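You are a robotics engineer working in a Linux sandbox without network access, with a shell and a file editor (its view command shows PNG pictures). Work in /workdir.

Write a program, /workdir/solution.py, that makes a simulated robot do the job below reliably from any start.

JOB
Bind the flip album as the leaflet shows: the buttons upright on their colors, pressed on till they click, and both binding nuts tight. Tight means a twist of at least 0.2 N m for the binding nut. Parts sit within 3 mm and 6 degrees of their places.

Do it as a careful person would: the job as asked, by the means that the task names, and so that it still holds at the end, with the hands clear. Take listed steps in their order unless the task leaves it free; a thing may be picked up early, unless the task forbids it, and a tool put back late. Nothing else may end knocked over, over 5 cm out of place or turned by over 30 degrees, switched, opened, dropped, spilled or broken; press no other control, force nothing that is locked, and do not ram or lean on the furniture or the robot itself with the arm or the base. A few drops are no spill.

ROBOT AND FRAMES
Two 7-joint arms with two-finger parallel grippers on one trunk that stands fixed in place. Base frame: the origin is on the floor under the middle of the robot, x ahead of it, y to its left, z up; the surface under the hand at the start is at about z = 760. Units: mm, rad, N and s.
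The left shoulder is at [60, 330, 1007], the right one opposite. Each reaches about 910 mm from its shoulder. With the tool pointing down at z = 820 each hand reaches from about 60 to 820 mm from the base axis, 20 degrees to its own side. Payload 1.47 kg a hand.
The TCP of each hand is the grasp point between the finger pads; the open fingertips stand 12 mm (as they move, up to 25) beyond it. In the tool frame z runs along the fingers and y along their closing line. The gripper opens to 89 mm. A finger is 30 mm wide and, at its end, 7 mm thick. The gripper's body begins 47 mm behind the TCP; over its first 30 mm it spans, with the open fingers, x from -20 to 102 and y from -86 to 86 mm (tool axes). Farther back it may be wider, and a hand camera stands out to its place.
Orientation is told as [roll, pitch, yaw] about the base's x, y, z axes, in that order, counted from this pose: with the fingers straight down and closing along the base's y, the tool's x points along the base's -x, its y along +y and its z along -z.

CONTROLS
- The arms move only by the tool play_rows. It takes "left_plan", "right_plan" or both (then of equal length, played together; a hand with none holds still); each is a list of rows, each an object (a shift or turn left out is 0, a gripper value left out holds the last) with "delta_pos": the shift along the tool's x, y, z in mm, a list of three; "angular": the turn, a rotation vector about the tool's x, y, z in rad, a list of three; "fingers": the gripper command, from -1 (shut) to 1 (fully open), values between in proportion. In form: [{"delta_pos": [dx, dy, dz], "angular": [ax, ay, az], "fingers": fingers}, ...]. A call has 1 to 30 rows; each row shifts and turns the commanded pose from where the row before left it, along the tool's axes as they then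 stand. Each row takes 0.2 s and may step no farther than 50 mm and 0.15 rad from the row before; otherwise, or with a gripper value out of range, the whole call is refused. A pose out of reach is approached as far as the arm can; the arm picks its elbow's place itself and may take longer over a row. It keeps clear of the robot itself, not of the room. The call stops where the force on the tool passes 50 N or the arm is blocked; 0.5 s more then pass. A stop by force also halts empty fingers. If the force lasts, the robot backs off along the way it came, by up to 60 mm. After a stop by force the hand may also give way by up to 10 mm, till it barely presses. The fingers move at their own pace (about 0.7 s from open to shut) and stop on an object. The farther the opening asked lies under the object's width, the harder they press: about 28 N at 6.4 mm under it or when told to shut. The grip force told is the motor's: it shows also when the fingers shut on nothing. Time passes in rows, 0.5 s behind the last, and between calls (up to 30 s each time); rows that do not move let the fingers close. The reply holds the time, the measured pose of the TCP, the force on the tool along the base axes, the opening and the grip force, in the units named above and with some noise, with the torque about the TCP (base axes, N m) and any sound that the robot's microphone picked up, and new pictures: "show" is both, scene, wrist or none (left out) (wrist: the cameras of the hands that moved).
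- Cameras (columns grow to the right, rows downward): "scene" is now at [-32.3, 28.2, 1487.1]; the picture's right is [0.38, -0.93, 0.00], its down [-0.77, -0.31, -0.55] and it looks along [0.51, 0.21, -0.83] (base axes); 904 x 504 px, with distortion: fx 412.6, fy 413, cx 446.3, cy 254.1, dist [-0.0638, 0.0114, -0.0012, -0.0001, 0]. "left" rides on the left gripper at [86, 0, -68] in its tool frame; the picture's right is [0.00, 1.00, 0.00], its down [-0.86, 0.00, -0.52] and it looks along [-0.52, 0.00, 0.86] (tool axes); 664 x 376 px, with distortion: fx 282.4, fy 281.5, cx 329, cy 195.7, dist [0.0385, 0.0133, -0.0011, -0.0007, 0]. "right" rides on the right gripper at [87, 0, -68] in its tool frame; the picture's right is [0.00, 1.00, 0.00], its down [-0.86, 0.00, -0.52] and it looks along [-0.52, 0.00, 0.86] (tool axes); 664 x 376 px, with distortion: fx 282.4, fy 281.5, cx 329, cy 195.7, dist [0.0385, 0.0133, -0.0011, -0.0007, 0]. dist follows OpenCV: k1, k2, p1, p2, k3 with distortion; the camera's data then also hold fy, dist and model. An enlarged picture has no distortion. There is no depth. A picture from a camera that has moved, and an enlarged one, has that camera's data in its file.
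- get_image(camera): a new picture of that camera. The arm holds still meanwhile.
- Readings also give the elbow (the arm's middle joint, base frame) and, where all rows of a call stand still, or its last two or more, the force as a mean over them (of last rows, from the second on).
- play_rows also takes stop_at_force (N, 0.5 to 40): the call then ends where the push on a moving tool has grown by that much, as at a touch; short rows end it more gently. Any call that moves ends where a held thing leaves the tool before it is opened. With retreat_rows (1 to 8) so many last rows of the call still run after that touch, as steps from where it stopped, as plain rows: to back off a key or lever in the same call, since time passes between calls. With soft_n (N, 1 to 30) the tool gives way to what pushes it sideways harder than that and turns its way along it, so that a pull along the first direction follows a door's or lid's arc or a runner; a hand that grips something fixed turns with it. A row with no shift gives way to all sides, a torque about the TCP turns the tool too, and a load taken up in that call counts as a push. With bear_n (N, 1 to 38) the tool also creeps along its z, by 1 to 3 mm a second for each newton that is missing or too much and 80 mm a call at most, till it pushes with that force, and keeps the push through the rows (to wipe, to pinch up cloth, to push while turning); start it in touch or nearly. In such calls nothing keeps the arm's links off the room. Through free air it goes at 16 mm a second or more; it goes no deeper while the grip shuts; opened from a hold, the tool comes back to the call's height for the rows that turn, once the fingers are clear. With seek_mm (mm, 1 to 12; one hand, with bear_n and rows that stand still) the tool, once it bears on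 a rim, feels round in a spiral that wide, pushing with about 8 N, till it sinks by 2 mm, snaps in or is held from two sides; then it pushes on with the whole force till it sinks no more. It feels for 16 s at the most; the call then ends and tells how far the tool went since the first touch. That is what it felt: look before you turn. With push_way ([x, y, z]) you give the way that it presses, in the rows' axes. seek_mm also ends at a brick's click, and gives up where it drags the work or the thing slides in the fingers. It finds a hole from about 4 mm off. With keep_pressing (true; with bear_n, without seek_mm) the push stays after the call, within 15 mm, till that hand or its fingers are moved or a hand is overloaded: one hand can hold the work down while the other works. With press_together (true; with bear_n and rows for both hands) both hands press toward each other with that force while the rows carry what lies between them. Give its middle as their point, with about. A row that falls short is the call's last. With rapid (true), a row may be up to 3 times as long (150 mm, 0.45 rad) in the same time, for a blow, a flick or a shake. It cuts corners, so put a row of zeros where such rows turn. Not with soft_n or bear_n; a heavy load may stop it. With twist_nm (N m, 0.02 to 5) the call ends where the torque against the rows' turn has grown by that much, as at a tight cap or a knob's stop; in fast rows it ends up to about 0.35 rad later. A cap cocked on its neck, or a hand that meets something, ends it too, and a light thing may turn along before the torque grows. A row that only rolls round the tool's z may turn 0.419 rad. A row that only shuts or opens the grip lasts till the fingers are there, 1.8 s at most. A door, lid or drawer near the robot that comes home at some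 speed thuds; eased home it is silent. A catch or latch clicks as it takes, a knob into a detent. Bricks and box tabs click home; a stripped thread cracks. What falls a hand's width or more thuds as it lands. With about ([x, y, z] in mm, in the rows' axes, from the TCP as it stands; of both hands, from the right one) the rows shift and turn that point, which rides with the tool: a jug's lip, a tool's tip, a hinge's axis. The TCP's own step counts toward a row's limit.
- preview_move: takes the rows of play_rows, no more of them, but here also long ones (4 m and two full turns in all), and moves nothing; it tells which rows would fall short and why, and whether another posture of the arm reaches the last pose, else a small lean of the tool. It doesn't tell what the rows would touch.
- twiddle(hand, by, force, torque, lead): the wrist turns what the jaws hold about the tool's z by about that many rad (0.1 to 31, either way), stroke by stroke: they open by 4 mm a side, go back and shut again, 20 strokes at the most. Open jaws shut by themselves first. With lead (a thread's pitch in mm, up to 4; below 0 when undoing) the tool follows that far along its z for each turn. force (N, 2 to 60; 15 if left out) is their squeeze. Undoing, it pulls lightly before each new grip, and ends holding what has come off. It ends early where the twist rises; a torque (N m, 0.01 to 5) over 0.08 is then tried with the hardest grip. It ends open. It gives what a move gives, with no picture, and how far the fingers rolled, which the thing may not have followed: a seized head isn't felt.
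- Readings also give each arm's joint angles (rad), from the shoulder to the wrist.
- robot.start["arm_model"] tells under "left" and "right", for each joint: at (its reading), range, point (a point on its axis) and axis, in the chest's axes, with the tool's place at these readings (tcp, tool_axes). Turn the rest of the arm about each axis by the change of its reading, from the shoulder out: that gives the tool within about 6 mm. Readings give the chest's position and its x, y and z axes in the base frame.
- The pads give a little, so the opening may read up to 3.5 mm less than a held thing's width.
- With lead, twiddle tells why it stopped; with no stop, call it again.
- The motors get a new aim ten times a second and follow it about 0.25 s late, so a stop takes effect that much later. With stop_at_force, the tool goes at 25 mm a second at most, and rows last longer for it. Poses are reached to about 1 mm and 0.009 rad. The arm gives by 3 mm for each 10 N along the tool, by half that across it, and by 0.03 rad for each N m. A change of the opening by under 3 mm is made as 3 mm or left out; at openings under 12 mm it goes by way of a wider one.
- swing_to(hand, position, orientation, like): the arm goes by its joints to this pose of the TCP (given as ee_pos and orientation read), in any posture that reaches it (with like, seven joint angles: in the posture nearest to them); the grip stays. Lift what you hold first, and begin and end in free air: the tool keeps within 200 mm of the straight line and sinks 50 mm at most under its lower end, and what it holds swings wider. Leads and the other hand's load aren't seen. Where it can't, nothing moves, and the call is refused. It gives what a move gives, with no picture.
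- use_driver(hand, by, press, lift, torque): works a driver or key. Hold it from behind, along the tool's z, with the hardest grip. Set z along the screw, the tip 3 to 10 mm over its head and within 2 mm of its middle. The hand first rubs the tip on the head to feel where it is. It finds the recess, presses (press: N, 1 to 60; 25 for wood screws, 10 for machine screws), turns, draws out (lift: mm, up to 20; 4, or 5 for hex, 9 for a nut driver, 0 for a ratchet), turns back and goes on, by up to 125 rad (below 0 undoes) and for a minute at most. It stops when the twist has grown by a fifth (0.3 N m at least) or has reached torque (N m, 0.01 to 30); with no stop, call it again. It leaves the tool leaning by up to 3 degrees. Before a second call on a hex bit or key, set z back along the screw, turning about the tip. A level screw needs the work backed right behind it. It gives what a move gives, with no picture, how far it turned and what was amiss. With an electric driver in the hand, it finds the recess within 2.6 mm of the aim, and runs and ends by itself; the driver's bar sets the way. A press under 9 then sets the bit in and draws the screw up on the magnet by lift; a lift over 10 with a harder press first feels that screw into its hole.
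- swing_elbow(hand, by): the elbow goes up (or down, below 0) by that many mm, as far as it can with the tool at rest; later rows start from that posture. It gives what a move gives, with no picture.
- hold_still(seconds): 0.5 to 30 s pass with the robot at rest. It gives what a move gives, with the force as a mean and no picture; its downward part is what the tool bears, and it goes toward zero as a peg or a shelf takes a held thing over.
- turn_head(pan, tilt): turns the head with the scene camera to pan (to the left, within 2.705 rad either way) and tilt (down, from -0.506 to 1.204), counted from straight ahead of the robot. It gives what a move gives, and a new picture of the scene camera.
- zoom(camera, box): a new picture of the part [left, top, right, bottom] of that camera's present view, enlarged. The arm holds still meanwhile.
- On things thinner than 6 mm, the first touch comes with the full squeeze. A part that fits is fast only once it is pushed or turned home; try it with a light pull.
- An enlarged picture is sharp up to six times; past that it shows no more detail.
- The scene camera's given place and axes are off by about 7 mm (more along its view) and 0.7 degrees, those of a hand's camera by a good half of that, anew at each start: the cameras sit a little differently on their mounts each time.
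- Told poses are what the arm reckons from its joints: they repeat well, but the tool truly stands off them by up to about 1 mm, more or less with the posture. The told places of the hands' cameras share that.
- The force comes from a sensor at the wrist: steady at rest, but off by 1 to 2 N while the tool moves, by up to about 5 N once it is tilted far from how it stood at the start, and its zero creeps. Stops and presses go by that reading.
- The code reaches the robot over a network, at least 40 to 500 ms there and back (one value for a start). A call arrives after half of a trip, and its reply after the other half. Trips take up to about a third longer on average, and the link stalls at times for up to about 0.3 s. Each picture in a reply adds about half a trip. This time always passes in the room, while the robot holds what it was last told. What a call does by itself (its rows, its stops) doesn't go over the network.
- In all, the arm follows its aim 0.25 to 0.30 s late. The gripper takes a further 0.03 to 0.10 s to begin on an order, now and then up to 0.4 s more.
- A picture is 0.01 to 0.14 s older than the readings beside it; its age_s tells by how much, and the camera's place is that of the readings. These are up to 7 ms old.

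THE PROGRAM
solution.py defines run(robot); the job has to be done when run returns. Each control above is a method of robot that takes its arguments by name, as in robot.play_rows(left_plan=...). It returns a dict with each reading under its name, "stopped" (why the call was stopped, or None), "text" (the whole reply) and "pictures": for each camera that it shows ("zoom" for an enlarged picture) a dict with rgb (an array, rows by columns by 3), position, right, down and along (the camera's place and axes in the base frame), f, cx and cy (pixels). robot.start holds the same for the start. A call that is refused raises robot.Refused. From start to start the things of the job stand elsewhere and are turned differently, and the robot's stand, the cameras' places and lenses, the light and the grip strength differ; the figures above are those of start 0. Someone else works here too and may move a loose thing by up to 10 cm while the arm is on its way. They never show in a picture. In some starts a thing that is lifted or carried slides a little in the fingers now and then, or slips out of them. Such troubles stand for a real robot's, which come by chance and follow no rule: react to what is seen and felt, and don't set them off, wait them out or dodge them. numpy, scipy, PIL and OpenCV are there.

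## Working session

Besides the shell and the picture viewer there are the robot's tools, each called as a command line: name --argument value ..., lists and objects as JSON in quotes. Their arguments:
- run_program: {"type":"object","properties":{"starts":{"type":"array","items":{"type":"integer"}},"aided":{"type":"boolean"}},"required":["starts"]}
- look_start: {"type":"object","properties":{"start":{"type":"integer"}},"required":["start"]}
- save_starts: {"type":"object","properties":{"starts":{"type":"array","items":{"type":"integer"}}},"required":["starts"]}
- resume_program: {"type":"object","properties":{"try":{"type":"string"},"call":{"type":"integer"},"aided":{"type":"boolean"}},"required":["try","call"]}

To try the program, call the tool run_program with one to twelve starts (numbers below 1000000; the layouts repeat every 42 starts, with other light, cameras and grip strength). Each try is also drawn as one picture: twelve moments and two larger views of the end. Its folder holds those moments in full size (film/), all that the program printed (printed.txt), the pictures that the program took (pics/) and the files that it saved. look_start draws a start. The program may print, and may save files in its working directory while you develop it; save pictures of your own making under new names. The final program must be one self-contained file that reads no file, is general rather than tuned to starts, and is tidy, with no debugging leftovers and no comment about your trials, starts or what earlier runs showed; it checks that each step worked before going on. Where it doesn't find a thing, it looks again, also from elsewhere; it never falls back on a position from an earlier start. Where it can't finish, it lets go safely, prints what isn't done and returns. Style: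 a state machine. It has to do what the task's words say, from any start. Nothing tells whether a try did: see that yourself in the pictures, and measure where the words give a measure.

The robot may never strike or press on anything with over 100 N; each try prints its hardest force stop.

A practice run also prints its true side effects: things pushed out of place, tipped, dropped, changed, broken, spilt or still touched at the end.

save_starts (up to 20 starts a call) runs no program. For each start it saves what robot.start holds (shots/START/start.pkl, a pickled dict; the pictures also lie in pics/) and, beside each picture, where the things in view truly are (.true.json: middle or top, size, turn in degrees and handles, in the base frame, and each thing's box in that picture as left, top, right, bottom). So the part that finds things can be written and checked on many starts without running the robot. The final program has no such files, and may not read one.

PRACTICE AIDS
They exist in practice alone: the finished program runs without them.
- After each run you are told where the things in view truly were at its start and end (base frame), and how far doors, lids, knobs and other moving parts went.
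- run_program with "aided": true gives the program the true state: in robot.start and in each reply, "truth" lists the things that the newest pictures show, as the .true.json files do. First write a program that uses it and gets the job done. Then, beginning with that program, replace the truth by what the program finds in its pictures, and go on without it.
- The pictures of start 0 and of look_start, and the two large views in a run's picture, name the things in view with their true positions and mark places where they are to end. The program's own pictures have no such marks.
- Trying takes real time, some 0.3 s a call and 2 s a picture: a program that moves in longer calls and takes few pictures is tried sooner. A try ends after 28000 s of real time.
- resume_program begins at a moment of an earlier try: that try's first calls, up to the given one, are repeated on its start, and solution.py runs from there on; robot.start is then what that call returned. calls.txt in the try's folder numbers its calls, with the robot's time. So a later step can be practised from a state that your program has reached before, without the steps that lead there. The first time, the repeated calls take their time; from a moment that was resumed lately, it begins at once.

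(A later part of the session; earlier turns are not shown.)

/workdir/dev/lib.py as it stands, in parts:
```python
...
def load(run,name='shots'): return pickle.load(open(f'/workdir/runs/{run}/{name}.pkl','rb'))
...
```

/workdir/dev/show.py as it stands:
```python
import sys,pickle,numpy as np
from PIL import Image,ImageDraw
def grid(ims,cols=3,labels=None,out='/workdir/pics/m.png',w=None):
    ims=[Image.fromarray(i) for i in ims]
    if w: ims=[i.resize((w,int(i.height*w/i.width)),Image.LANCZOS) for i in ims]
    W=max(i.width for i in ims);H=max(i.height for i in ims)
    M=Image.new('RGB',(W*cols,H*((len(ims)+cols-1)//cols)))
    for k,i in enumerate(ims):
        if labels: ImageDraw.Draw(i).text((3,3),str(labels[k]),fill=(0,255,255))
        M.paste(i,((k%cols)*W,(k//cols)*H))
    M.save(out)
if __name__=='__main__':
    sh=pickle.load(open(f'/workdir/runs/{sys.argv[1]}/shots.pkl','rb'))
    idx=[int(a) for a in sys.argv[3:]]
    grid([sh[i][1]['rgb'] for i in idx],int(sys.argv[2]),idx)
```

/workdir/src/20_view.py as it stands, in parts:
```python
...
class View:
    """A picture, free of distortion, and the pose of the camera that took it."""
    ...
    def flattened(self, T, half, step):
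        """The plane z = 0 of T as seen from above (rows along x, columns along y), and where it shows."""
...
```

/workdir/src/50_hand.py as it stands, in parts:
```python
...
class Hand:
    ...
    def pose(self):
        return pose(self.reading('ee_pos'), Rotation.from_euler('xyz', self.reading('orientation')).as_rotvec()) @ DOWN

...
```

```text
left (None, None) [-0.4 -0.4  0.3] cam [-0.09 -0.23  0.2 ] roll 2.61 2.475 1276.0
left (None, None) [-0.1 -0.4  0. ] cam [0.96 0.06 0.48] roll -1.38 -1.388 1298.0
left (None, None) [-0.5  0.2 -0.1] cam [ 0.06 -0.72  0.13] roll 2.61 2.592 1292.9
left (None, None) [-0.6  0.3  0.2] cam [1.1  0.16 0.17] roll -1.38 -1.375 1300.9
left (None, None) [-0.1  0.1 -0.3] cam [-0.13  0.87  0.32] roll 0.24 0.251 1302.9
[462.3, 230.1, 886.3] [0.0, -0.002, -3.142]
   [462.3, 230.1, 886.3] [462.16 229.22 885.98]
[462.3, 230.1, 886.3] [0.0, -0.002, -3.142]
   [462.3, 230.1, 886.3] [462.16 229.22 885.98]
[462.3, 230.1, 886.3] [0.0, -0.002, -3.142]
   [462.3, 230.1, 886.3] [462.16 229.22 885.98]

start 11: the program ran to its end; ended at 119 s after 69 calls; force stops 0; side effects: none; picture: runs/015_start11/film.png
truly, at the start (base frame, mm): spacer strip middle [337.0, -140.0, 778.0], turned -90.0 degrees; green album page middle [373.0, 345.0, 779.0], turned -90.0 degrees; spacer strip middle [381.0, -140.0, 778.0], turned -90.0 degrees; cream album page middle [477.0, 500.0, 779.0], turned -90.0 degrees; spacer strip middle [425.0, -140.0, 778.0], turned -90.0 degrees; purple album page middle [373.0, 15.0, 779.0], turned -90.0 degrees; spacer strip middle [469.0, -140.0, 778.0], turned -90.0 degrees; orange album page middle [373.0, 500.0, 779.0], turned -90.0 degrees; spacer strip middle [513.0, -140.0, 778.0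], turned -90.0 degrees; album front cover middle [477.0, 345.0, 778.0], turned -90.0 degrees; washer middle [345.0, 210.0, 776.0], turned -90.0 degrees; washer middle [345.0, 150.0, 776.0], turned -90.0 degrees; pumpkin button middle [422.0, -242.0, 765.0], turned 179.0 degrees; ghost button middle [501.0, 198.0, 771.0], turned 64.0 degrees; cat button middle [304.0, 132.0, 769.0], turned -1.0 degrees; bat button middle [431.0, 4.0, 771.0], turned 59.0 degrees
truly, at the end (base frame, mm): spacer strip middle [337.0, -140.0, 778.0], turned -90.0 degrees; green album page middle [373.0, 345.0, 779.0], turned -90.0 degrees; spacer strip middle [381.0, -140.0, 778.0], turned -90.0 degrees; cream album page middle [477.0, 500.0, 779.0], turned -90.0 degrees; spacer strip middle [425.0, -140.0, 778.0], turned -90.0 degrees; purple album page middle [373.0, 15.0, 779.0], turned -90.0 degrees; spacer strip middle [469.0, -140.0, 778.0], turned -90.0 degrees; orange album page middle [373.0, 500.0, 779.0], turned -90.0 degrees; spacer strip middle [513.0, -140.0, 778.0], turned -90.0 degrees; album front cover middle [477.0, 345.0, 778.0], turned -90.0 degrees; washer middle [345.0, 210.0, 776.0], turned -90.0 degrees; washer middle [345.0, 150.0, 776.0], turned -90.0 degrees; pumpkin button middle [422.0, -242.0, 765.0], turned 179.0 degrees; ghost button middle [501.0, 198.0, 771.0], turned 64.0 degrees; cat button middle [304.0, 132.0, 769.0], turned -1.0 degrees; bat button middle [431.0, 4.0, 771.0], turned 59.0 degrees
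left parked -1.9997976935085695 -1.735 [-53.9, 357.0, 1280.0]
right parked 1.9978602322569523 1.599 [-70.7, -401.0, 1265.0]
7 candidates
cal left None 0.8079819817607592 [-4.10535656 -2.19351803 -3.22556352]
left (None, None) [0.2 0.3 0.2] cam [ 0.18  0.39 -0.08] roll -0.58 -0.471 1190.0
left (None, None) [0.9 0.2 0.6] cam [ 0.37 -0.37  0.16] roll -2.16 -1.976 1148.9
left (None, None) [0.4 0.5 0.5] cam [0.67 0.29 0.08] roll -0.87 -0.822 1290.1
left (None, None) [ 0.  -0.  -0.1] cam [ 0.46 -0.34  0.28] roll -2.44 -2.33 1279.9
left (None, None) [0.2 0.1 0.4] cam [ 0.31  0.04 -0.16] roll -1.0 -0.977 1296.0
left (None, None) [ 0.1 -0.1  0.1] cam [ 0.28 -0.09 -0.07] roll -2.55 -2.482 1288.0
left (None, None) [ 0.9 -1.4 -0.9] cam [0.02 0.59 0.16] roll -1.23 -1.281 1303.9
left (None, None) [-0.1 -0.3 -0.1] cam [0.04 0.4  0.13] roll 0.41 0.305 1303.0
left (None, None) [-0.  -0.1  0.2] cam [ 0.38  0.54 -0.32] roll -1.31 -1.288 1295.9
left (None, None) [ 0.1 -0.   0.5] cam [ 0.35 -0.42  0.34] roll 2.68 2.714 1291.2
left (None, None) [-0.1 -0.6  0.2] cam [ 0.21  0.02 -0.25] roll -1.63 -1.628 1291.1
left (None, None) [-0.4  0.4 -0.1] cam [ 0.47 -0.35  0.37] roll 2.37 2.377 1287.0
left (None, None) [-0.2  0.2  0.6] cam [ 0.29  0.68 -0.15] roll -1.64 -1.639 1285.9
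left (None, None) [0.2 0.2 0.7] cam [-0.24 -0.52  0.17] roll 2.36 2.375 1281.1
left (None, None) [-0.3 -0.2  0.5] cam [0.42 0.38 0.12] roll -1.95 -1.84 1295.9
left (None, None) [0.  0.1 0.1] cam [-0.03  0.39  0.24] roll -0.34 -0.361 1289.9
[340.4, 430.3, 885.8] [-0.002, 0.004, -3.141]
   [340.4, 430.3, 885.8] [340.37 429.91 885.65]
[340.4, 430.3, 885.9] [-0.002, 0.004, -3.141]
   [340.4, 430.3, 885.9] [340.37 429.91 885.65]
[340.4, 430.3, 885.9] [-0.002, 0.004, -3.141]
   [340.4, 430.3, 885.9] [340.37 429.91 885.65]

start 12: the program ran to its end; ended at 186 s after 95 calls; force stops 0; side effects: none; picture: runs/015_start12/film.png
truly, at the start (base frame, mm): spacer strip middle [487.0, -140.0, 778.0], turned -90.0 degrees; green album page middle [523.0, 345.0, 779.0], turned -90.0 degrees; spacer strip middle [531.0, -140.0, 778.0], turned -90.0 degrees; cream album page middle [627.0, 500.0, 779.0], turned -90.0 degrees; spacer strip middle [575.0, -140.0, 778.0], turned -90.0 degrees; purple album page middle [523.0, 15.0, 779.0], turned -90.0 degrees; spacer strip middle [619.0, -140.0, 778.0], turned -90.0 degrees; orange album page middle [523.0, 500.0, 779.0], turned -90.0 degrees; spacer strip middle [663.0, -140.0, 778.0], turned -90.0 degrees; album front cover middle [627.0, 345.0, 778.0], turned -90.0 degrees; washer middle [495.0, 210.0, 776.0], turned -90.0 degrees; washer middle [495.0, 150.0, 776.0], turned -90.0 degrees; pumpkin button middle [456.0, 15.0, 770.0], turned 104.0 degrees; ghost button middle [524.0, 113.0, 771.0], turned 122.0 degrees; cat button middle [592.0, -37.0, 771.0], turned 17.0 degrees; bat button middle [694.0, -55.0, 769.0], turned 151.0 degrees
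truly, at the end (base frame, mm): spacer strip middle [487.0, -140.0, 778.0], turned -90.0 degrees; green album page middle [523.0, 345.0, 779.0], turned -90.0 degrees; spacer strip middle [531.0, -140.0, 778.0], turned -90.0 degrees; cream album page middle [627.0, 500.0, 779.0], turned -90.0 degrees; spacer strip middle [575.0, -140.0, 778.0], turned -90.0 degrees; purple album page middle [523.0, 15.0, 779.0], turned -90.0 degrees; spacer strip middle [619.0, -140.0, 778.0], turned -90.0 degrees; orange album page middle [523.0, 500.0, 779.0], turned -90.0 degrees; spacer strip middle [663.0, -140.0, 778.0], turned -90.0 degrees; album front cover middle [627.0, 345.0, 778.0], turned -90.0 degrees; washer middle [495.0, 210.0, 776.0], turned -90.0 degrees; washer middle [495.0, 150.0, 776.0], turned -90.0 degrees; pumpkin button middle [456.0, 15.0, 770.0], turned 104.0 degrees; ghost button middle [524.0, 113.0, 771.0], turned 122.0 degrees; cat button middle [592.0, -37.0, 771.0], turned 17.0 degrees; bat button middle [694.0, -55.0, 769.0], turned 151.0 degrees
left parked -2.000783426518738 -1.525 [-78.0, 427.8, 1252.1]
right parked 2.0016222408692785 1.456 [-81.0, -453.1, 1238.1]
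11 candidates
cal right None 0.7944456104181896 [ 6.10325665 -2.93773838  2.07228778]
right (None, None) [-0.2  0.3  0.8] cam [ 0.38 -0.54 -0.46] roll 1.19 1.342 1153.0
right (None, None) [0.3 0.4 0.3] cam [-0.29 -0.22 -0.28] roll 1.19 1.353 1151.0
cal left None 0.8266607522964478 [ 1.82994299 -2.37222641  1.1799921 ]
left (None, None) [-0.   0.8  0.5] cam [ 0.12 -0.21 -0.24] roll -0.99 -1.147 1210.0
left (None, None) [-0.1 -0.4  0.1] cam [ 0.01 -0.49  0.11] roll -2.55 -2.601 1186.9
left (None, None) [0.6 0.4 0.2] cam [ 0.19 -0.38 -0.26] roll -0.93 -1.002 1286.0
left (None, None) [-0.  -0.2  0.4] cam [-0.18 -0.29  0.24] roll -2.49 -2.55 1276.1
no reach [725.21057247  43.88653995 772.        ]
left (None, None) [ 0.9 -0.4 -0.6] cam [-0.93  0.23  1.23] roll -1.14 -1.311 1207.0
left (None, None) [ 0.3 -0.1  0.3] cam [-0.3  -0.05 -0.25] roll -2.69 -2.766 1189.0
left (None, None) [ 0.1 -0.3  0.8] cam [ 0.58 -0.07 -0.07] roll -1.15 -1.333 1192.2
left (None, None) [0.6 0.3 1. ] cam [-0.02  0.   -0.13] roll -1.94 -2.058 1179.0
left (None, None) [-0.5 -0.4 -0.3] cam [ 0.13 -0.19 -0.02] roll -1.17 -1.285 1281.1
left (None, None) [-0.2 -0.4  0.3] cam [ 0.19  0.34 -0.21] roll 0.45 0.302 1284.0
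left (None, None) [0.6 0.6 0.2] cam [ 0.02 -0.01 -0.33] roll -1.3 -1.454 1227.2
left (None, None) [-0.5  0.2 -0.8] cam [ 0.01 -0.39  1.22] roll 2.68 2.265 1166.0
left (None, None) [0.4 0.  0.4] cam [ 0.07 -0.24 -0.4 ] roll -1.32 -1.475 1269.0
left (None, None) [0.2 0.2 0. ] cam [0.3  0.05 0.03] roll 0.29 0.082 1271.0
left (None, None) [ 0.8 -0.1 -0.4] cam [-0.02 -0.23  0.58] roll -1.39 -1.571 1219.0
left (None, None) [-0.  -0.2  1. ] cam [-0.34 -0.17 -0.69] roll 2.59 2.173 1157.0
left (None, None) [-0.5 -0.4 -0.1] cam [0.28 0.22 0.24] roll -1.39 -1.578 1202.2
left (None, None) [ 0.  -0.1 -0.3] cam [-0.18 -0.12  0.74] roll 2.58 2.182 1139.1
left (None, None) [ 0.1 -0.   0.6] cam [ 0.57 -0.02 -0.34] roll -1.42 -1.625 1210.9
left (None, None) [-1.  -0.9  0.1] cam [0.32 0.42 0.15] roll 2.56 2.129 1143.9
[689.0, 200.1, 886.0] [-0.002, 0.002, -0.787]
   [689.0, 200.1, 886.0] [689.19 200.12 885.77]
[689.0, 200.1, 886.0] [-0.002, 0.002, -0.787]
   [689.0, 200.1, 886.0] [689.19 200.12 885.77]
[689.0, 200.1, 886.0] [-0.002, 0.002, -0.787]
   [689.0, 200.1, 886.0] [689.19 200.12 885.77]

start 13: the program ran to its end; ended at 117 s after 91 calls; force stops 0; side effects: none; picture: runs/015_start13/film.png
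truly, at the start (base frame, mm): spacer strip middle [537.0, -190.0, 778.0], turned -90.0 degrees; green album page middle [573.0, 295.0, 779.0], turned -90.0 degrees; spacer strip middle [581.0, -190.0, 778.0], turned -90.0 degrees; cream album page middle [677.0, 450.0, 779.0], turned -90.0 degrees; spacer strip middle [625.0, -190.0, 778.0], turned -90.0 degrees; purple album page middle [573.0, -35.0, 779.0], turned -90.0 degrees; spacer strip middle [669.0, -190.0, 778.0], turned -90.0 degrees; orange album page middle [573.0, 450.0, 779.0], turned -90.0 degrees; spacer strip middle [713.0, -190.0, 778.0], turned -90.0 degrees; album front cover middle [677.0, 295.0, 778.0], turned -90.0 degrees; washer middle [545.0, 160.0, 776.0], turned -90.0 degrees; washer middle [545.0, 100.0, 776.0], turned -90.0 degrees; pumpkin button middle [502.0, 200.0, 768.0], turned 111.0 degrees; ghost button middle [665.0, -46.0, 771.0], turned -105.0 degrees; cat button middle [557.0, 61.0, 771.0], turned -39.0 degrees; bat button middle [504.0, -186.0, 769.0], turned 167.0 degrees
truly, at the end (base frame, mm): spacer strip middle [537.0, -190.0, 778.0], turned -90.0 degrees; green album page middle [573.0, 295.0, 779.0], turned -90.0 degrees; spacer strip middle [581.0, -190.0, 778.0], turned -90.0 degrees; cream album page middle [677.0, 450.0, 779.0], turned -90.0 degrees; spacer strip middle [625.0, -190.0, 778.0], turned -90.0 degrees; purple album page middle [573.0, -35.0, 779.0], turned -90.0 degrees; spacer strip middle [669.0, -190.0, 778.0], turned -90.0 degrees; orange album page middle [573.0, 450.0, 779.0], turned -90.0 degrees; spacer strip middle [713.0, -190.0, 778.0], turned -90.0 degrees; album front cover middle [677.0, 295.0, 778.0], turned -90.0 degrees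; washer middle [545.0, 160.0, 776.0], turned -90.0 degrees; washer middle [545.0, 100.0, 776.0], turned -90.0 degrees; pumpkin button middle [502.0, 200.0, 768.0], turned 111.0 degrees; ghost button middle [665.0, -46.0, 771.0], turned -105.0 degrees; cat button middle [557.0, 61.0, 771.0], turned -39.0 degrees; bat button middle [504.0, -186.0, 769.0], turned 167.0 degrees
left parked -2.002040704257098 -1.74 [-54.8, 357.2, 1279.9]
right parked 2.0001293001375906 1.445 [-82.0, -455.9, 1237.1]
11 candidates
cal left None 0.8344087932100628 [ 4.00162452 -1.27114543 -1.58355287]
left (None, None) [0.7 0.1 0.8] cam [-0.45  0.43  0.34] roll -0.72 -0.703 1184.2
left (None, None) [0.4 0.1 0.2] cam [0.6  0.37 0.33] roll -2.3 -2.189 1143.9
cal right None 0.795141577951221 [0.49030406 1.15538743 3.29935785]
right (None, None) [-0.5 -0.4 -0.2] cam [-0.2   0.19  0.3 ] roll -2.04 -1.703 1121.0
right (None, None) [0.4 0.2 0.1] cam [ 0.08 -0.13  0.1 ] roll -0.45 -0.129 1164.0
no reach [774.05068964  -5.05168122 772.        ]
no reach [775.30917615  17.60107598 772.        ]
left (None, None) [ 0.5  0.1 -0.2] cam [-0.39  0.48 -0.19] roll -1.12 -1.068 1181.9
left (None, None) [0.1 0.3 0. ] cam [0.64 0.34 0.45] roll -2.67 -2.538 1141.0
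left (None, None) [-0.5  0.3  0.9] cam [0.01 0.49 0.01] roll -1.13 -1.079 1162.0
left (None, None) [-0.1 -0.3 -0.2] cam [0.03 0.14 0.31] roll 0.48 0.443 1175.3
left (None, None) [0.1 0.  0. ] cam [0.01 0.68 0.22] roll -1.1 -1.051 1262.0
left (None, None) [-0.1 -0.2  0.3] cam [0.55 0.62 0.22] roll -2.66 -2.527 1244.0
left (None, None) [-0.2 -0.6  0. ] cam [-0.06  0.52  0.19] roll -1.26 -1.223 1241.1
left (None, None) [ 0.   0.5 -0.3] cam [-0.11 -0.05 -0.14] roll 0.35 0.29 1249.0
left (None, None) [-0.8  0.8  0.4] cam [-0.08  0.07 -0.23] roll -1.33 -1.292 1166.1
left (None, None) [-0.1 -0.3  0.3] cam [0.22 0.71 0.33] roll -2.11 -2.037 1141.1
left (None, None) [-0.1 -0.3 -0.4] cam [-0.16  0.61  0.66] roll -1.35 -1.316 1143.0
left (None, None) [-0.2  0.2 -1.3] cam [-0.32  0.66  0.11] roll -1.35 -1.325 1146.1
left (None, None) [ 0.4 -0.1  0. ] cam [-0.49  0.54  0.21] roll -1.35 -1.319 1171.9
left (None, None) [0.3 0.3 0.1] cam [-0.01  0.68  0.03] roll -2.14 -2.058 1150.8
left (None, None) [-0.2 -0.5 -0.4] cam [-0.37  0.68 -0.02] roll -1.32 -1.311 1296.8
left (None, None) [0.5 0.1 0.3] cam [-0.28  0.01  0.03] roll 0.3 0.305 1299.9
[478.8, 198.7, 885.7] [-0.002, 0.0, 3.138]
   [478.8, 198.7, 885.7] [478.52 198.7  885.68]
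[478.8, 198.7, 885.7] [-0.002, 0.0, 3.138]
   [478.8, 198.7, 885.7] [478.51 198.7  885.68]
[478.8, 198.7, 885.7] [-0.002, 0.0, 3.138]
   [478.8, 198.7, 885.7] [478.52 198.7  885.67]

start 17: the program ran to its end; ended at 119 s after 71 calls; force stops 0; side effects: none; picture: runs/015_start17/film.png
truly, at the start (base frame, mm): spacer strip middle [537.0, -240.0, 778.0], turned -90.0 degrees; green album page middle [573.0, 245.0, 779.0], turned -90.0 degrees; spacer strip middle [581.0, -240.0, 778.0], turned -90.0 degrees; cream album page middle [677.0, 400.0, 779.0], turned -90.0 degrees; spacer strip middle [625.0, -240.0, 778.0], turned -90.0 degrees; purple album page middle [573.0, -85.0, 779.0], turned -90.0 degrees; spacer strip middle [669.0, -240.0, 778.0], turned -90.0 degrees; orange album page middle [573.0, 400.0, 779.0], turned -90.0 degrees; spacer strip middle [713.0, -240.0, 778.0], turned -90.0 degrees; album front cover middle [677.0, 245.0, 778.0], turned -90.0 degrees; washer middle [545.0, 110.0, 776.0], turned -90.0 degrees; washer middle [545.0, 50.0, 776.0], turned -90.0 degrees; pumpkin button middle [757.0, -254.0, 765.0], turned -123.0 degrees; ghost button middle [671.0, -330.0, 769.0], turned -83.0 degrees; cat button middle [645.0, -103.0, 771.0], turned 23.0 degrees; bat button middle [643.0, -153.0, 771.0], turned -133.0 degrees
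truly, at the end (base frame, mm): spacer strip middle [537.0, -240.0, 778.0], turned -90.0 degrees; green album page middle [573.0, 245.0, 779.0], turned -90.0 degrees; spacer strip middle [581.0, -240.0, 778.0], turned -90.0 degrees; cream album page middle [677.0, 400.0, 779.0], turned -90.0 degrees; spacer strip middle [625.0, -240.0, 778.0], turned -90.0 degrees; purple album page middle [573.0, -85.0, 779.0], turned -90.0 degrees; spacer strip middle [669.0, -240.0, 778.0], turned -90.0 degrees; orange album page middle [573.0, 400.0, 779.0], turned -90.0 degrees; spacer strip middle [713.0, -240.0, 778.0], turned -90.0 degrees; album front cover middle [677.0, 245.0, 778.0], turned -90.0 degrees; washer middle [545.0, 110.0, 776.0], turned -90.0 degrees; washer middle [545.0, 50.0, 776.0], turned -90.0 degrees; pumpkin button middle [757.0, -254.0, 765.0], turned -123.0 degrees; ghost button middle [671.0, -330.0, 769.0], turned -83.0 degrees; cat button middle [645.0, -103.0, 771.0], turned 23.0 degrees; bat button middle [643.0, -153.0, 771.0], turned -133.0 degrees
left parked -2.001306017916531 -1.798 [-45.2, 338.1, 1285.0]
right parked 2.0011170880826716 1.44 [-80.9, -458.0, 1235.9]
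11 candidates
cal right None 0.7640017885150332 [-1.78491516  3.99008357 -1.20512864]
right (None, None) [-0.1 -0.2  0.4] cam [ 0.59  0.39 -0.51] roll -1.6 -1.119 1165.1
right (None, None) [0.4 0.3 0.2] cam [-0.31  0.01 -0.36] roll -0.0 0.384 1209.3
no reach [ 764.18752075 -254.35932815  772.        ]
right (None, None) [-0.3  0.1  0. ] cam [0.11 0.12 0.14] roll -1.71 -1.414 1105.0
right (None, None) [ 0.6  0.1 -1.5] cam [-0.19  0.06 -0.12] roll 1.48 1.691 1135.0
right (None, None) [ 0.4 -0.3 -0.5] cam [-0.15  0.16 -0.23] roll -1.9 -1.414 1161.1
right (None, None) [ 0.5  0.4 -0.2] cam [-0.18 -0.03  0.26] roll -0.31 0.091 1206.9
right (None, None) [ 0.7 -0.1  0.1] cam [-0.18  0.33  0.45] roll -1.98 -1.536 1151.0
right (None, None) [-0.2 -0.3  0.4] cam [-0.23  0.22  0.12] roll -0.4 0.007 1192.0
no reach [774.25699907 -56.74581622 772.        ]
no reach [775.51568386 -31.57212043 772.        ]
cal left None 0.8333678721448446 [-2.88175535 -1.90424874  3.11649274]
left (None, None) [ 0.3 -0.3  0.1] cam [0.25 0.6  0.37] roll 0.52 0.482 1139.1
left (None, None) [ 0.4 -0.2 -0.1] cam [0.17 0.5  0.48] roll 0.52 0.482 1139.1
left (None, None) [-0.2  0.5  0.5] cam [0.74 0.02 0.18] roll -1.08 -1.025 1155.0
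left (None, None) [-0.1 -0.3 -0.4] cam [0.42 0.53 0.03] roll 0.53 0.492 1167.1
no reach [754.11804244  64.08792356 772.        ]
no reach [735.2377706   65.34660835 772.        ]
left (None, None) [ 0.2  0.3 -0.8] cam [ 0.75 -0.01  0.26] roll -1.18 -1.14 1229.9
left (None, None) [-0.1  0.4 -0.3] cam [0.24 0.43 0.08] roll 0.43 0.387 1237.0
[604.9, 79.6, 886.3] [0.003, 0.0, -3.141]
   [604.9, 79.6, 886.3] [605.15  79.17 886.21]
[604.9, 79.6, 886.3] [0.003, 0.0, -3.141]
   [604.9, 79.6, 886.3] [605.15  79.18 886.21]
[604.9, 79.6, 886.3] [0.003, 0.0, -3.141]
   [604.9, 79.6, 886.3] [605.15  79.17 886.21]
```

```bash
cd /workdir/dev && python - <<'E'
from lib import *
ims=[]
for s in (1,3,5,7,12,17):
    d=load(f'015_start{s}','data'); v=View(d['leaflet']); B=d['B']
    P=B@pose((161+125*np.sin(.367),86,-6+125*np.cos(.367)),(0,-np.pi/2+.367,0))
    ims.append(v.flattened(P,(150,175),0.62)[0][::-1,::-1].copy())
grid(ims,3)
E
```

```text
(no output)
```

View /workdir/pics/m.png

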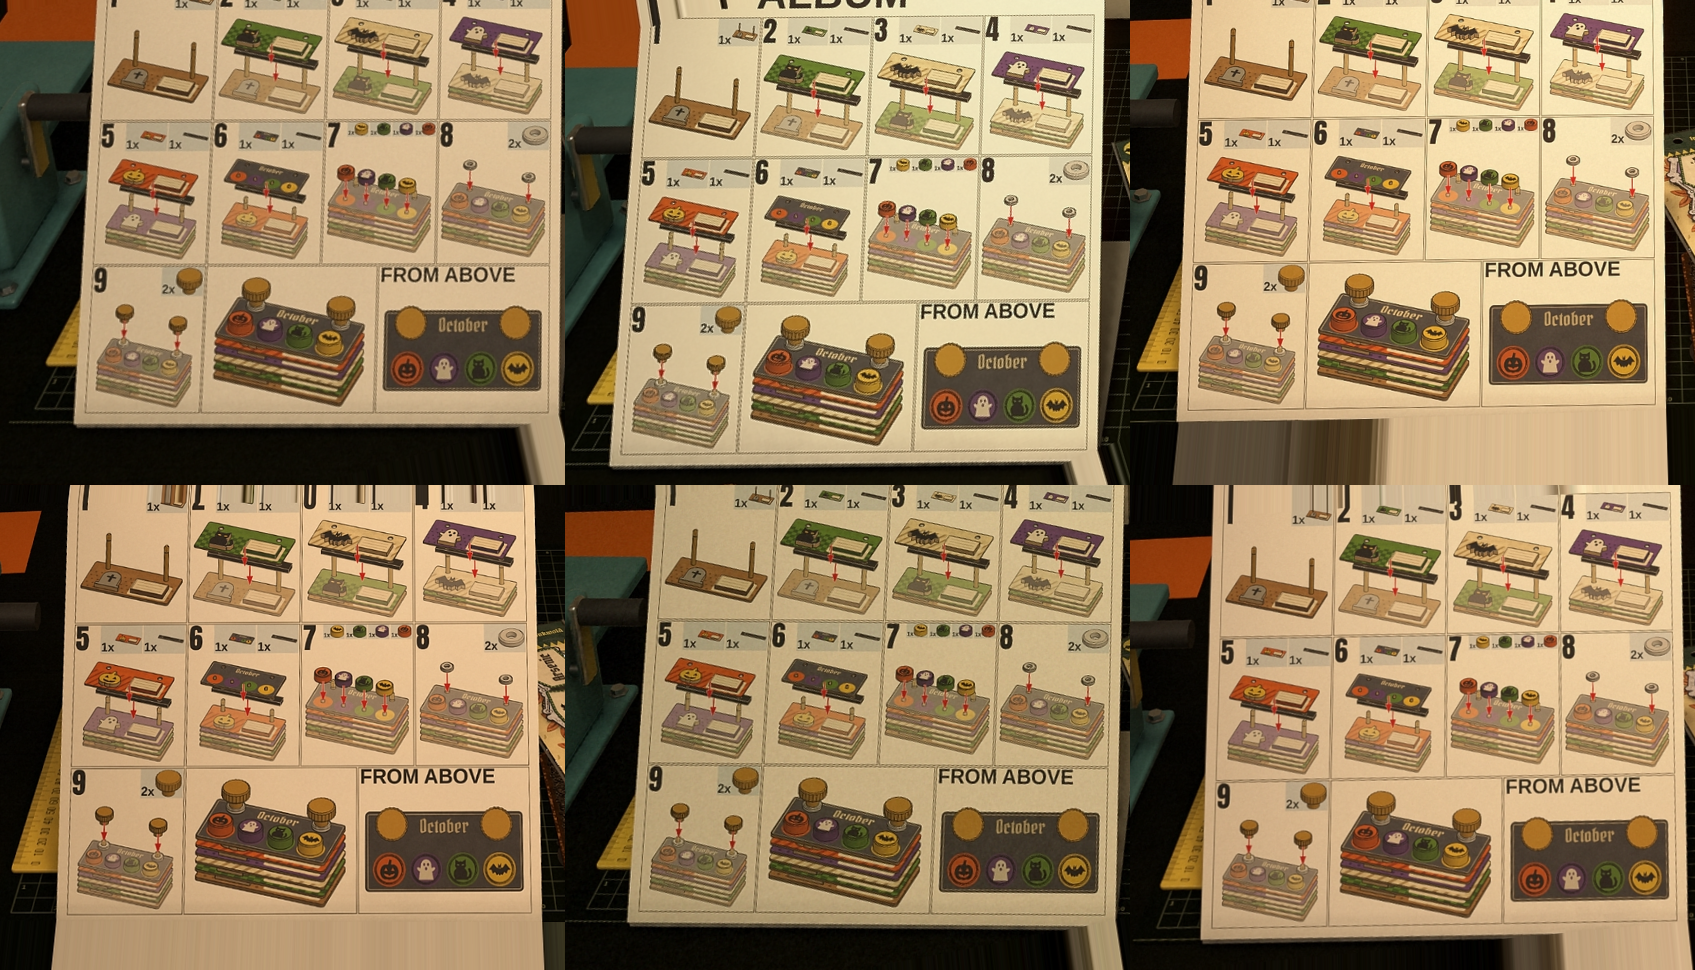

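```bash
cd /workdir && ls -la . src dev && wc -l src/*.py dev/*.py && cat src/00_head.py src/10_geometry.py src/15_outline.py
```

```text
.:
total 68
drwxr-xr-x  8 agent agent  4096 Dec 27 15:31 .
drwxr-xr-x 22 root  root   4096 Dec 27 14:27 ..
drwxr-xr-x  2 agent agent  4096 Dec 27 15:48 dev
drwxr-xr-x  2 agent agent  4096 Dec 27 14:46 pics
drwxr-xr-x 51 agent agent  4096 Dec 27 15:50 runs
drwxr-xr-x 22 agent agent  4096 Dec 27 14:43 shots
-rw-r--r--  1 agent agent 33739 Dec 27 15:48 solution.py
drwxr-xr-x  2 agent agent  4096 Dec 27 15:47 src
drwxr-xr-x  3 agent agent  4096 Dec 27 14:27 start0

dev:
total 156
drwxr-xr-x 2 agent agent 4096 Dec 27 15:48 .
drwxr-xr-x 8 agent agent 4096 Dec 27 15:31 ..
-rw-r--r-- 1 agent agent 2925 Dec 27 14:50 base.py
-rw-r--r-- 1 agent agent 1436 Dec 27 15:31 c1.py
-rw-r--r-- 1 agent agent 1127 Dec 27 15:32 c2.py
-rw-r--r-- 1 agent agent 3485 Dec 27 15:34 c3.py
-rw-r--r-- 1 agent agent  775 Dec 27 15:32 c4.py
-rw-r--r-- 1 agent agent  616 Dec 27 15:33 c5.py
-rw-r--r-- 1 agent agent  377 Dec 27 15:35 c6.py
-rw-r--r-- 1 agent agent 1461 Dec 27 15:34 calib_joint.pkl
-rw-r--r-- 1 agent agent 1461 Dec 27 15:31 calib_page.pkl
-rw-r--r-- 1 agent agent  176 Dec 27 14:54 e0.npy
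-rw-r--r-- 1 agent agent  176 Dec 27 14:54 e_cam.npy
-rw-r--r-- 1 agent agent  176 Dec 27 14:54 e_ee.npy
-rw-r--r-- 1 agent agent 4450 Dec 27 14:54 fit0.py
-rw-r--r-- 1 agent agent 3024 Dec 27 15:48 g1.py
-rw-r--r-- 1 agent agent 1882 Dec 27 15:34 lib.py
-rw-r--r-- 1 agent agent  735 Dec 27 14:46 mont.py
-rw-r--r-- 1 agent agent  998 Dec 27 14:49 ortho.py
-rw-r--r-- 1 agent agent 1801 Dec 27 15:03 phys.py
-rw-r--r-- 1 agent agent 1612 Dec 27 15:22 phys0.py
-rw-r--r-- 1 agent agent 1213 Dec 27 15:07 phys2.py
-rw-r--r-- 1 agent agent  595 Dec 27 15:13 phys3.py
-rw-r--r-- 1 agent agent 2490 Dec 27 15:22 phys4.py
-rw-r--r-- 1 agent agent  587 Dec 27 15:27 phys5.py
-rw-r--r-- 1 agent agent  569 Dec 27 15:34 phys6.py
-rw-r--r-- 1 agent agent 1428 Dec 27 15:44 s1.py
-rw-r--r-- 1 agent agent 1783 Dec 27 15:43 s2.py
-rw-r--r-- 1 agent agent 1480 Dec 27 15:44 s3.py
-rw-r--r-- 1 agent agent 1479 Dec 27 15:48 s4.py
-rw-r--r-- 1 agent agent  743 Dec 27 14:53 show.py
-rw-r--r-- 1 agent agent  762 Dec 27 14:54 t1.py
-rw-r--r-- 1 agent agent 1829 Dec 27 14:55 t2.py
-rw-r--r-- 1 agent agent  288 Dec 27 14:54 t3.py
-rw-r--r-- 1 agent agent 1156 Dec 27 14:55 t4.py
-rw-r--r-- 1 agent agent 1353 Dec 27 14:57 t5.py
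-rw-r--r-- 1 agent agent 1356 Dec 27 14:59 t6.py
-rw-r--r-- 1 agent agent 1016 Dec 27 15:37 tt.py

src:
total 48
drwxr-xr-x 2 agent agent 4096 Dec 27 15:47 .
drwxr-xr-x 8 agent agent 4096 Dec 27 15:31 ..
-rw-r--r-- 1 agent agent 1506 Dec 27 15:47 00_head.py
-rw-r--r-- 1 agent agent 1159 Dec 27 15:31 10_geometry.py
-rw-r--r-- 1 agent agent 3198 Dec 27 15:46 15_outline.py
-rw-r--r-- 1 agent agent 9358 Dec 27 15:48 20_view.py
-rw-r--r-- 1 agent agent 3804 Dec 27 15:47 30_parts.py
-rw-r--r-- 1 agent agent 3708 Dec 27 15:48 40_survey.py
-rw-r--r-- 1 agent agent 7982 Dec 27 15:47 50_hand.py
   43 src/00_head.py
   49 src/10_geometry.py
   75 src/15_outline.py
  178 src/20_view.py
   96 src/30_parts.py
   74 src/40_survey.py
  171 src/50_hand.py
   57 dev/base.py
   25 dev/c1.py
   22 dev/c2.py
   55 dev/c3.py
   12 dev/c4.py
   11 dev/c5.py
    7 dev/c6.py
   78 dev/fit0.py
   41 dev/g1.py
   29 dev/lib.py
   19 dev/mont.py
   22 dev/ortho.py
   36 dev/phys.py
   30 dev/phys0.py
   22 dev/phys2.py
   12 dev/phys3.py
   44 dev/phys4.py
    8 dev/phys5.py
   13 dev/phys6.py
   26 dev/s1.py
   27 dev/s2.py
   21 dev/s3.py
   26 dev/s4.py
   15 dev/show.py
   16 dev/t1.py
   31 dev/t2.py
    6 dev/t3.py
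   21 dev/t4.py
   19 dev/t5.py
   22 dev/t6.py
   14 dev/tt.py
 1473 total
"""Binds the flip album as its leaflet shows.

The head camera finds the board and the parts on and round it. Each part is then measured with a hand
camera, picked up, measured again in the fingers, and put in its place under force control; a look at
the album confirms each step. A part that lies badly or out of the placing hand's reach is first set
down on a free spot of the board. Units: mm, rad, N and N m; poses are 4 x 4 matrices in the base frame.
"""
from collections import namedtuple
from itertools import product

import cv2
import numpy as np
from scipy.spatial.transform import Rotation

# The workplace
TABLE_Z = 760.0
BOARD_HALF = (114.4, 405.0)
BOARD_DEPTH = 6.0
BOARD_Z = TABLE_Z + BOARD_DEPTH
WALL_X = BOARD_HALF[0] + 40     # the hands stay in front of whatever stands behind the board
WALL_SLOPE = 0.3

# The album, whose frame lies in the middle of the back cover's top face, with x toward the posts
ALBUM_Z = BOARD_Z + 14.8
POST_X, POST_Y, POST_HEIGHT = 20.0, 40.0, 53.1
PEG_X, PEG_HEIGHT = -13.0, 4.4
THREAD_PITCH = 1.0

# The robot
SHOULDER = np.array([60.0, 330.0, 1007.0])
WRIST_LENGTH, SHOULDER_OFFSET, ARM_LENGTH = 247.0, 76.0, 630.0
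MAX_ROLL = 2.7                  # of the last joint, either way
FULL_OPENING = 89.0
CAMERA_PLACE = {'left': (86.5, 0, -67.1), 'right': (86.6, 0, -67.9)}
CAMERA_TILT = 0.544
DOWN = np.diag([-1.0, 1.0, -1.0, 1.0])
PARK = np.array([330.0, 540.0, 1060.0])
LOOK_Z = BOARD_Z + 120

# Pictures
FAINTEST_EDGE, FAIR_EDGE, CLEAR_EDGE = 0.8, 3.0, 5.0


# ---------------------------------------------------------------- poses (4 x 4, mm and rad)

def pose(place=(0, 0, 0), turn=(0, 0, 0)):
    """The pose with that origin, turned by that rotation vector."""
    T = np.eye(4)
    T[:3, :3] = cv2.Rodrigues(np.array(turn, float))[0]
    T[:3, 3] = place
    return T


def level(x, y, z, yaw=0.0):
    return pose((x, y, z), (0, 0, yaw))


def shifted(T, by):
    return pose(by) @ T


def moved(T, points):
    return np.asarray(points, float) @ T[:3, :3].T + T[:3, 3]


def turn_of(T):
    return Rotation.from_matrix(T[:3, :3]).as_rotvec()


def yaw_of(T):
    """The turn about the vertical that is left once the lean of a z-up pose is taken out."""
    return np.arctan2(T[1, 0] - T[0, 1], T[0, 0] + T[1, 1])


def lean_of(T):
    """The level rotation vector that tips the vertical onto the pose's z."""
    return turn_of(T @ pose(turn=(0, 0, -yaw_of(T))))


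def tilt_of(T):
    return np.arccos(np.clip(T[2, 2], -1, 1))


def wrapped(angle):
    return (angle + np.pi) % (2 * np.pi) - np.pi


def apart(A, B):
    """The level distance between two poses."""
    return np.hypot(*(A[:2, 3] - B[:2, 3]))


# ---------------------------------------------------------------- outlines (points, tangents) and solids

def joined(*outlines):
    return tuple(np.vstack(group) for group in zip(*outlines))


def line(a, b, pitch=2.0):
    a, b = np.array(a, float), np.array(b, float)
    length = np.linalg.norm(b - a)
    n = max(1, round(length / pitch))
    return a + (np.arange(n)[:, None] + 0.5) / n * (b - a), np.tile((b - a) / length, (n, 1))


def polygon(corners, pitch=0.8):
    points = np.array([(*map(float, corner.split(',')), 0) for corner in corners.split()])
    return joined(*(line(a, b, pitch) for a, b in zip(points, np.roll(points, 1, 0))))


def arc(x, y, z, radius, middle=0.0, half=np.pi, pitch=1.0):
    n = max(6, round(2 * half * radius / pitch))
    a = middle + half * (2 * (np.arange(n) + 0.5) / n - 1)
    return (np.c_[x + radius * np.cos(a), y + radius * np.sin(a), np.full(n, z)],
            np.c_[-np.sin(a), np.cos(a), np.zeros(n)])


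def box(x, y, z, half_x, half_y, corner=3.0, pitch=2.0, eye=None, depth=0.0):
    """A level rectangle; with eye and depth, the silhouette of the block under it."""
    sides = []
    for s in (-1, 1):
        zx, zy = (z - depth * (eye is not None and s * (eye[k] - (x, y)[k]) > (half_x, half_y)[k]) for k in (0, 1))
        sides += [line((x + s * half_x, y - half_y + corner, zx), (x + s * half_x, y + half_y - corner, zx), pitch),
                  line((x - half_x + corner, y + s * half_y, zy), (x + half_x - corner, y + s * half_y, zy), pitch)]
    return joined(*sides)


def facing(eye, x, y, radius):
    """The middle and the half width (angles) of the side of an upright cylinder that shows from eye."""
    away = np.hypot(eye[0] - x, eye[1] - y)
    return np.arctan2(eye[1] - y, eye[0] - x), np.arccos(min(0.99, radius / max(away, 1e-6)))


def flanks(eye, x, y, top, bottom, radius):
    """The two lines that bound an upright cylinder as seen from eye."""
    toward, half = facing(eye, x, y, radius)
    spots = [(x + radius * np.cos(toward + s * half), y + radius * np.sin(toward + s * half)) for s in (-1, 1)]
    return joined(*(line((*spot, top), (*spot, bottom), 1.0) for spot in spots))


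def drum(eye, radius, top, bottom):
    """The silhouette of a cylinder about the z axis."""
    toward, half = facing(eye, 0, 0, radius)
    rims = [arc(0, 0, z, radius, toward + np.pi, np.pi - half) if shown else arc(0, 0, z, radius, toward, half)
            for z, shown in ((top, eye[2] > top), (bottom, eye[2] < bottom))]
    return joined(*rims, flanks(eye, 0, 0, top, bottom, radius))


def span(low, high, pitch):
    return np.linspace(low, high, int(np.ceil(abs(high - low) / pitch)) + 1)


def lattice(xs, ys, zs):
    return np.stack(np.meshgrid(xs, ys, zs), -1).reshape(-1, 3)


def block(x, y, half_x, half_y, top, bottom=None):
    """Points that fill a block."""
    return lattice(span(x - half_x, x + half_x, 0.9), span(y - half_y, y + half_y, 0.9),
                   span(top, top if bottom is None else bottom, 3.0))


def cylinder(x, y, radius, top, bottom=None):
    points = block(x, y, radius, radius, top, bottom)
    return points[np.hypot(points[:, 0] - x, points[:, 1] - y) <= radius + 0.2]
```

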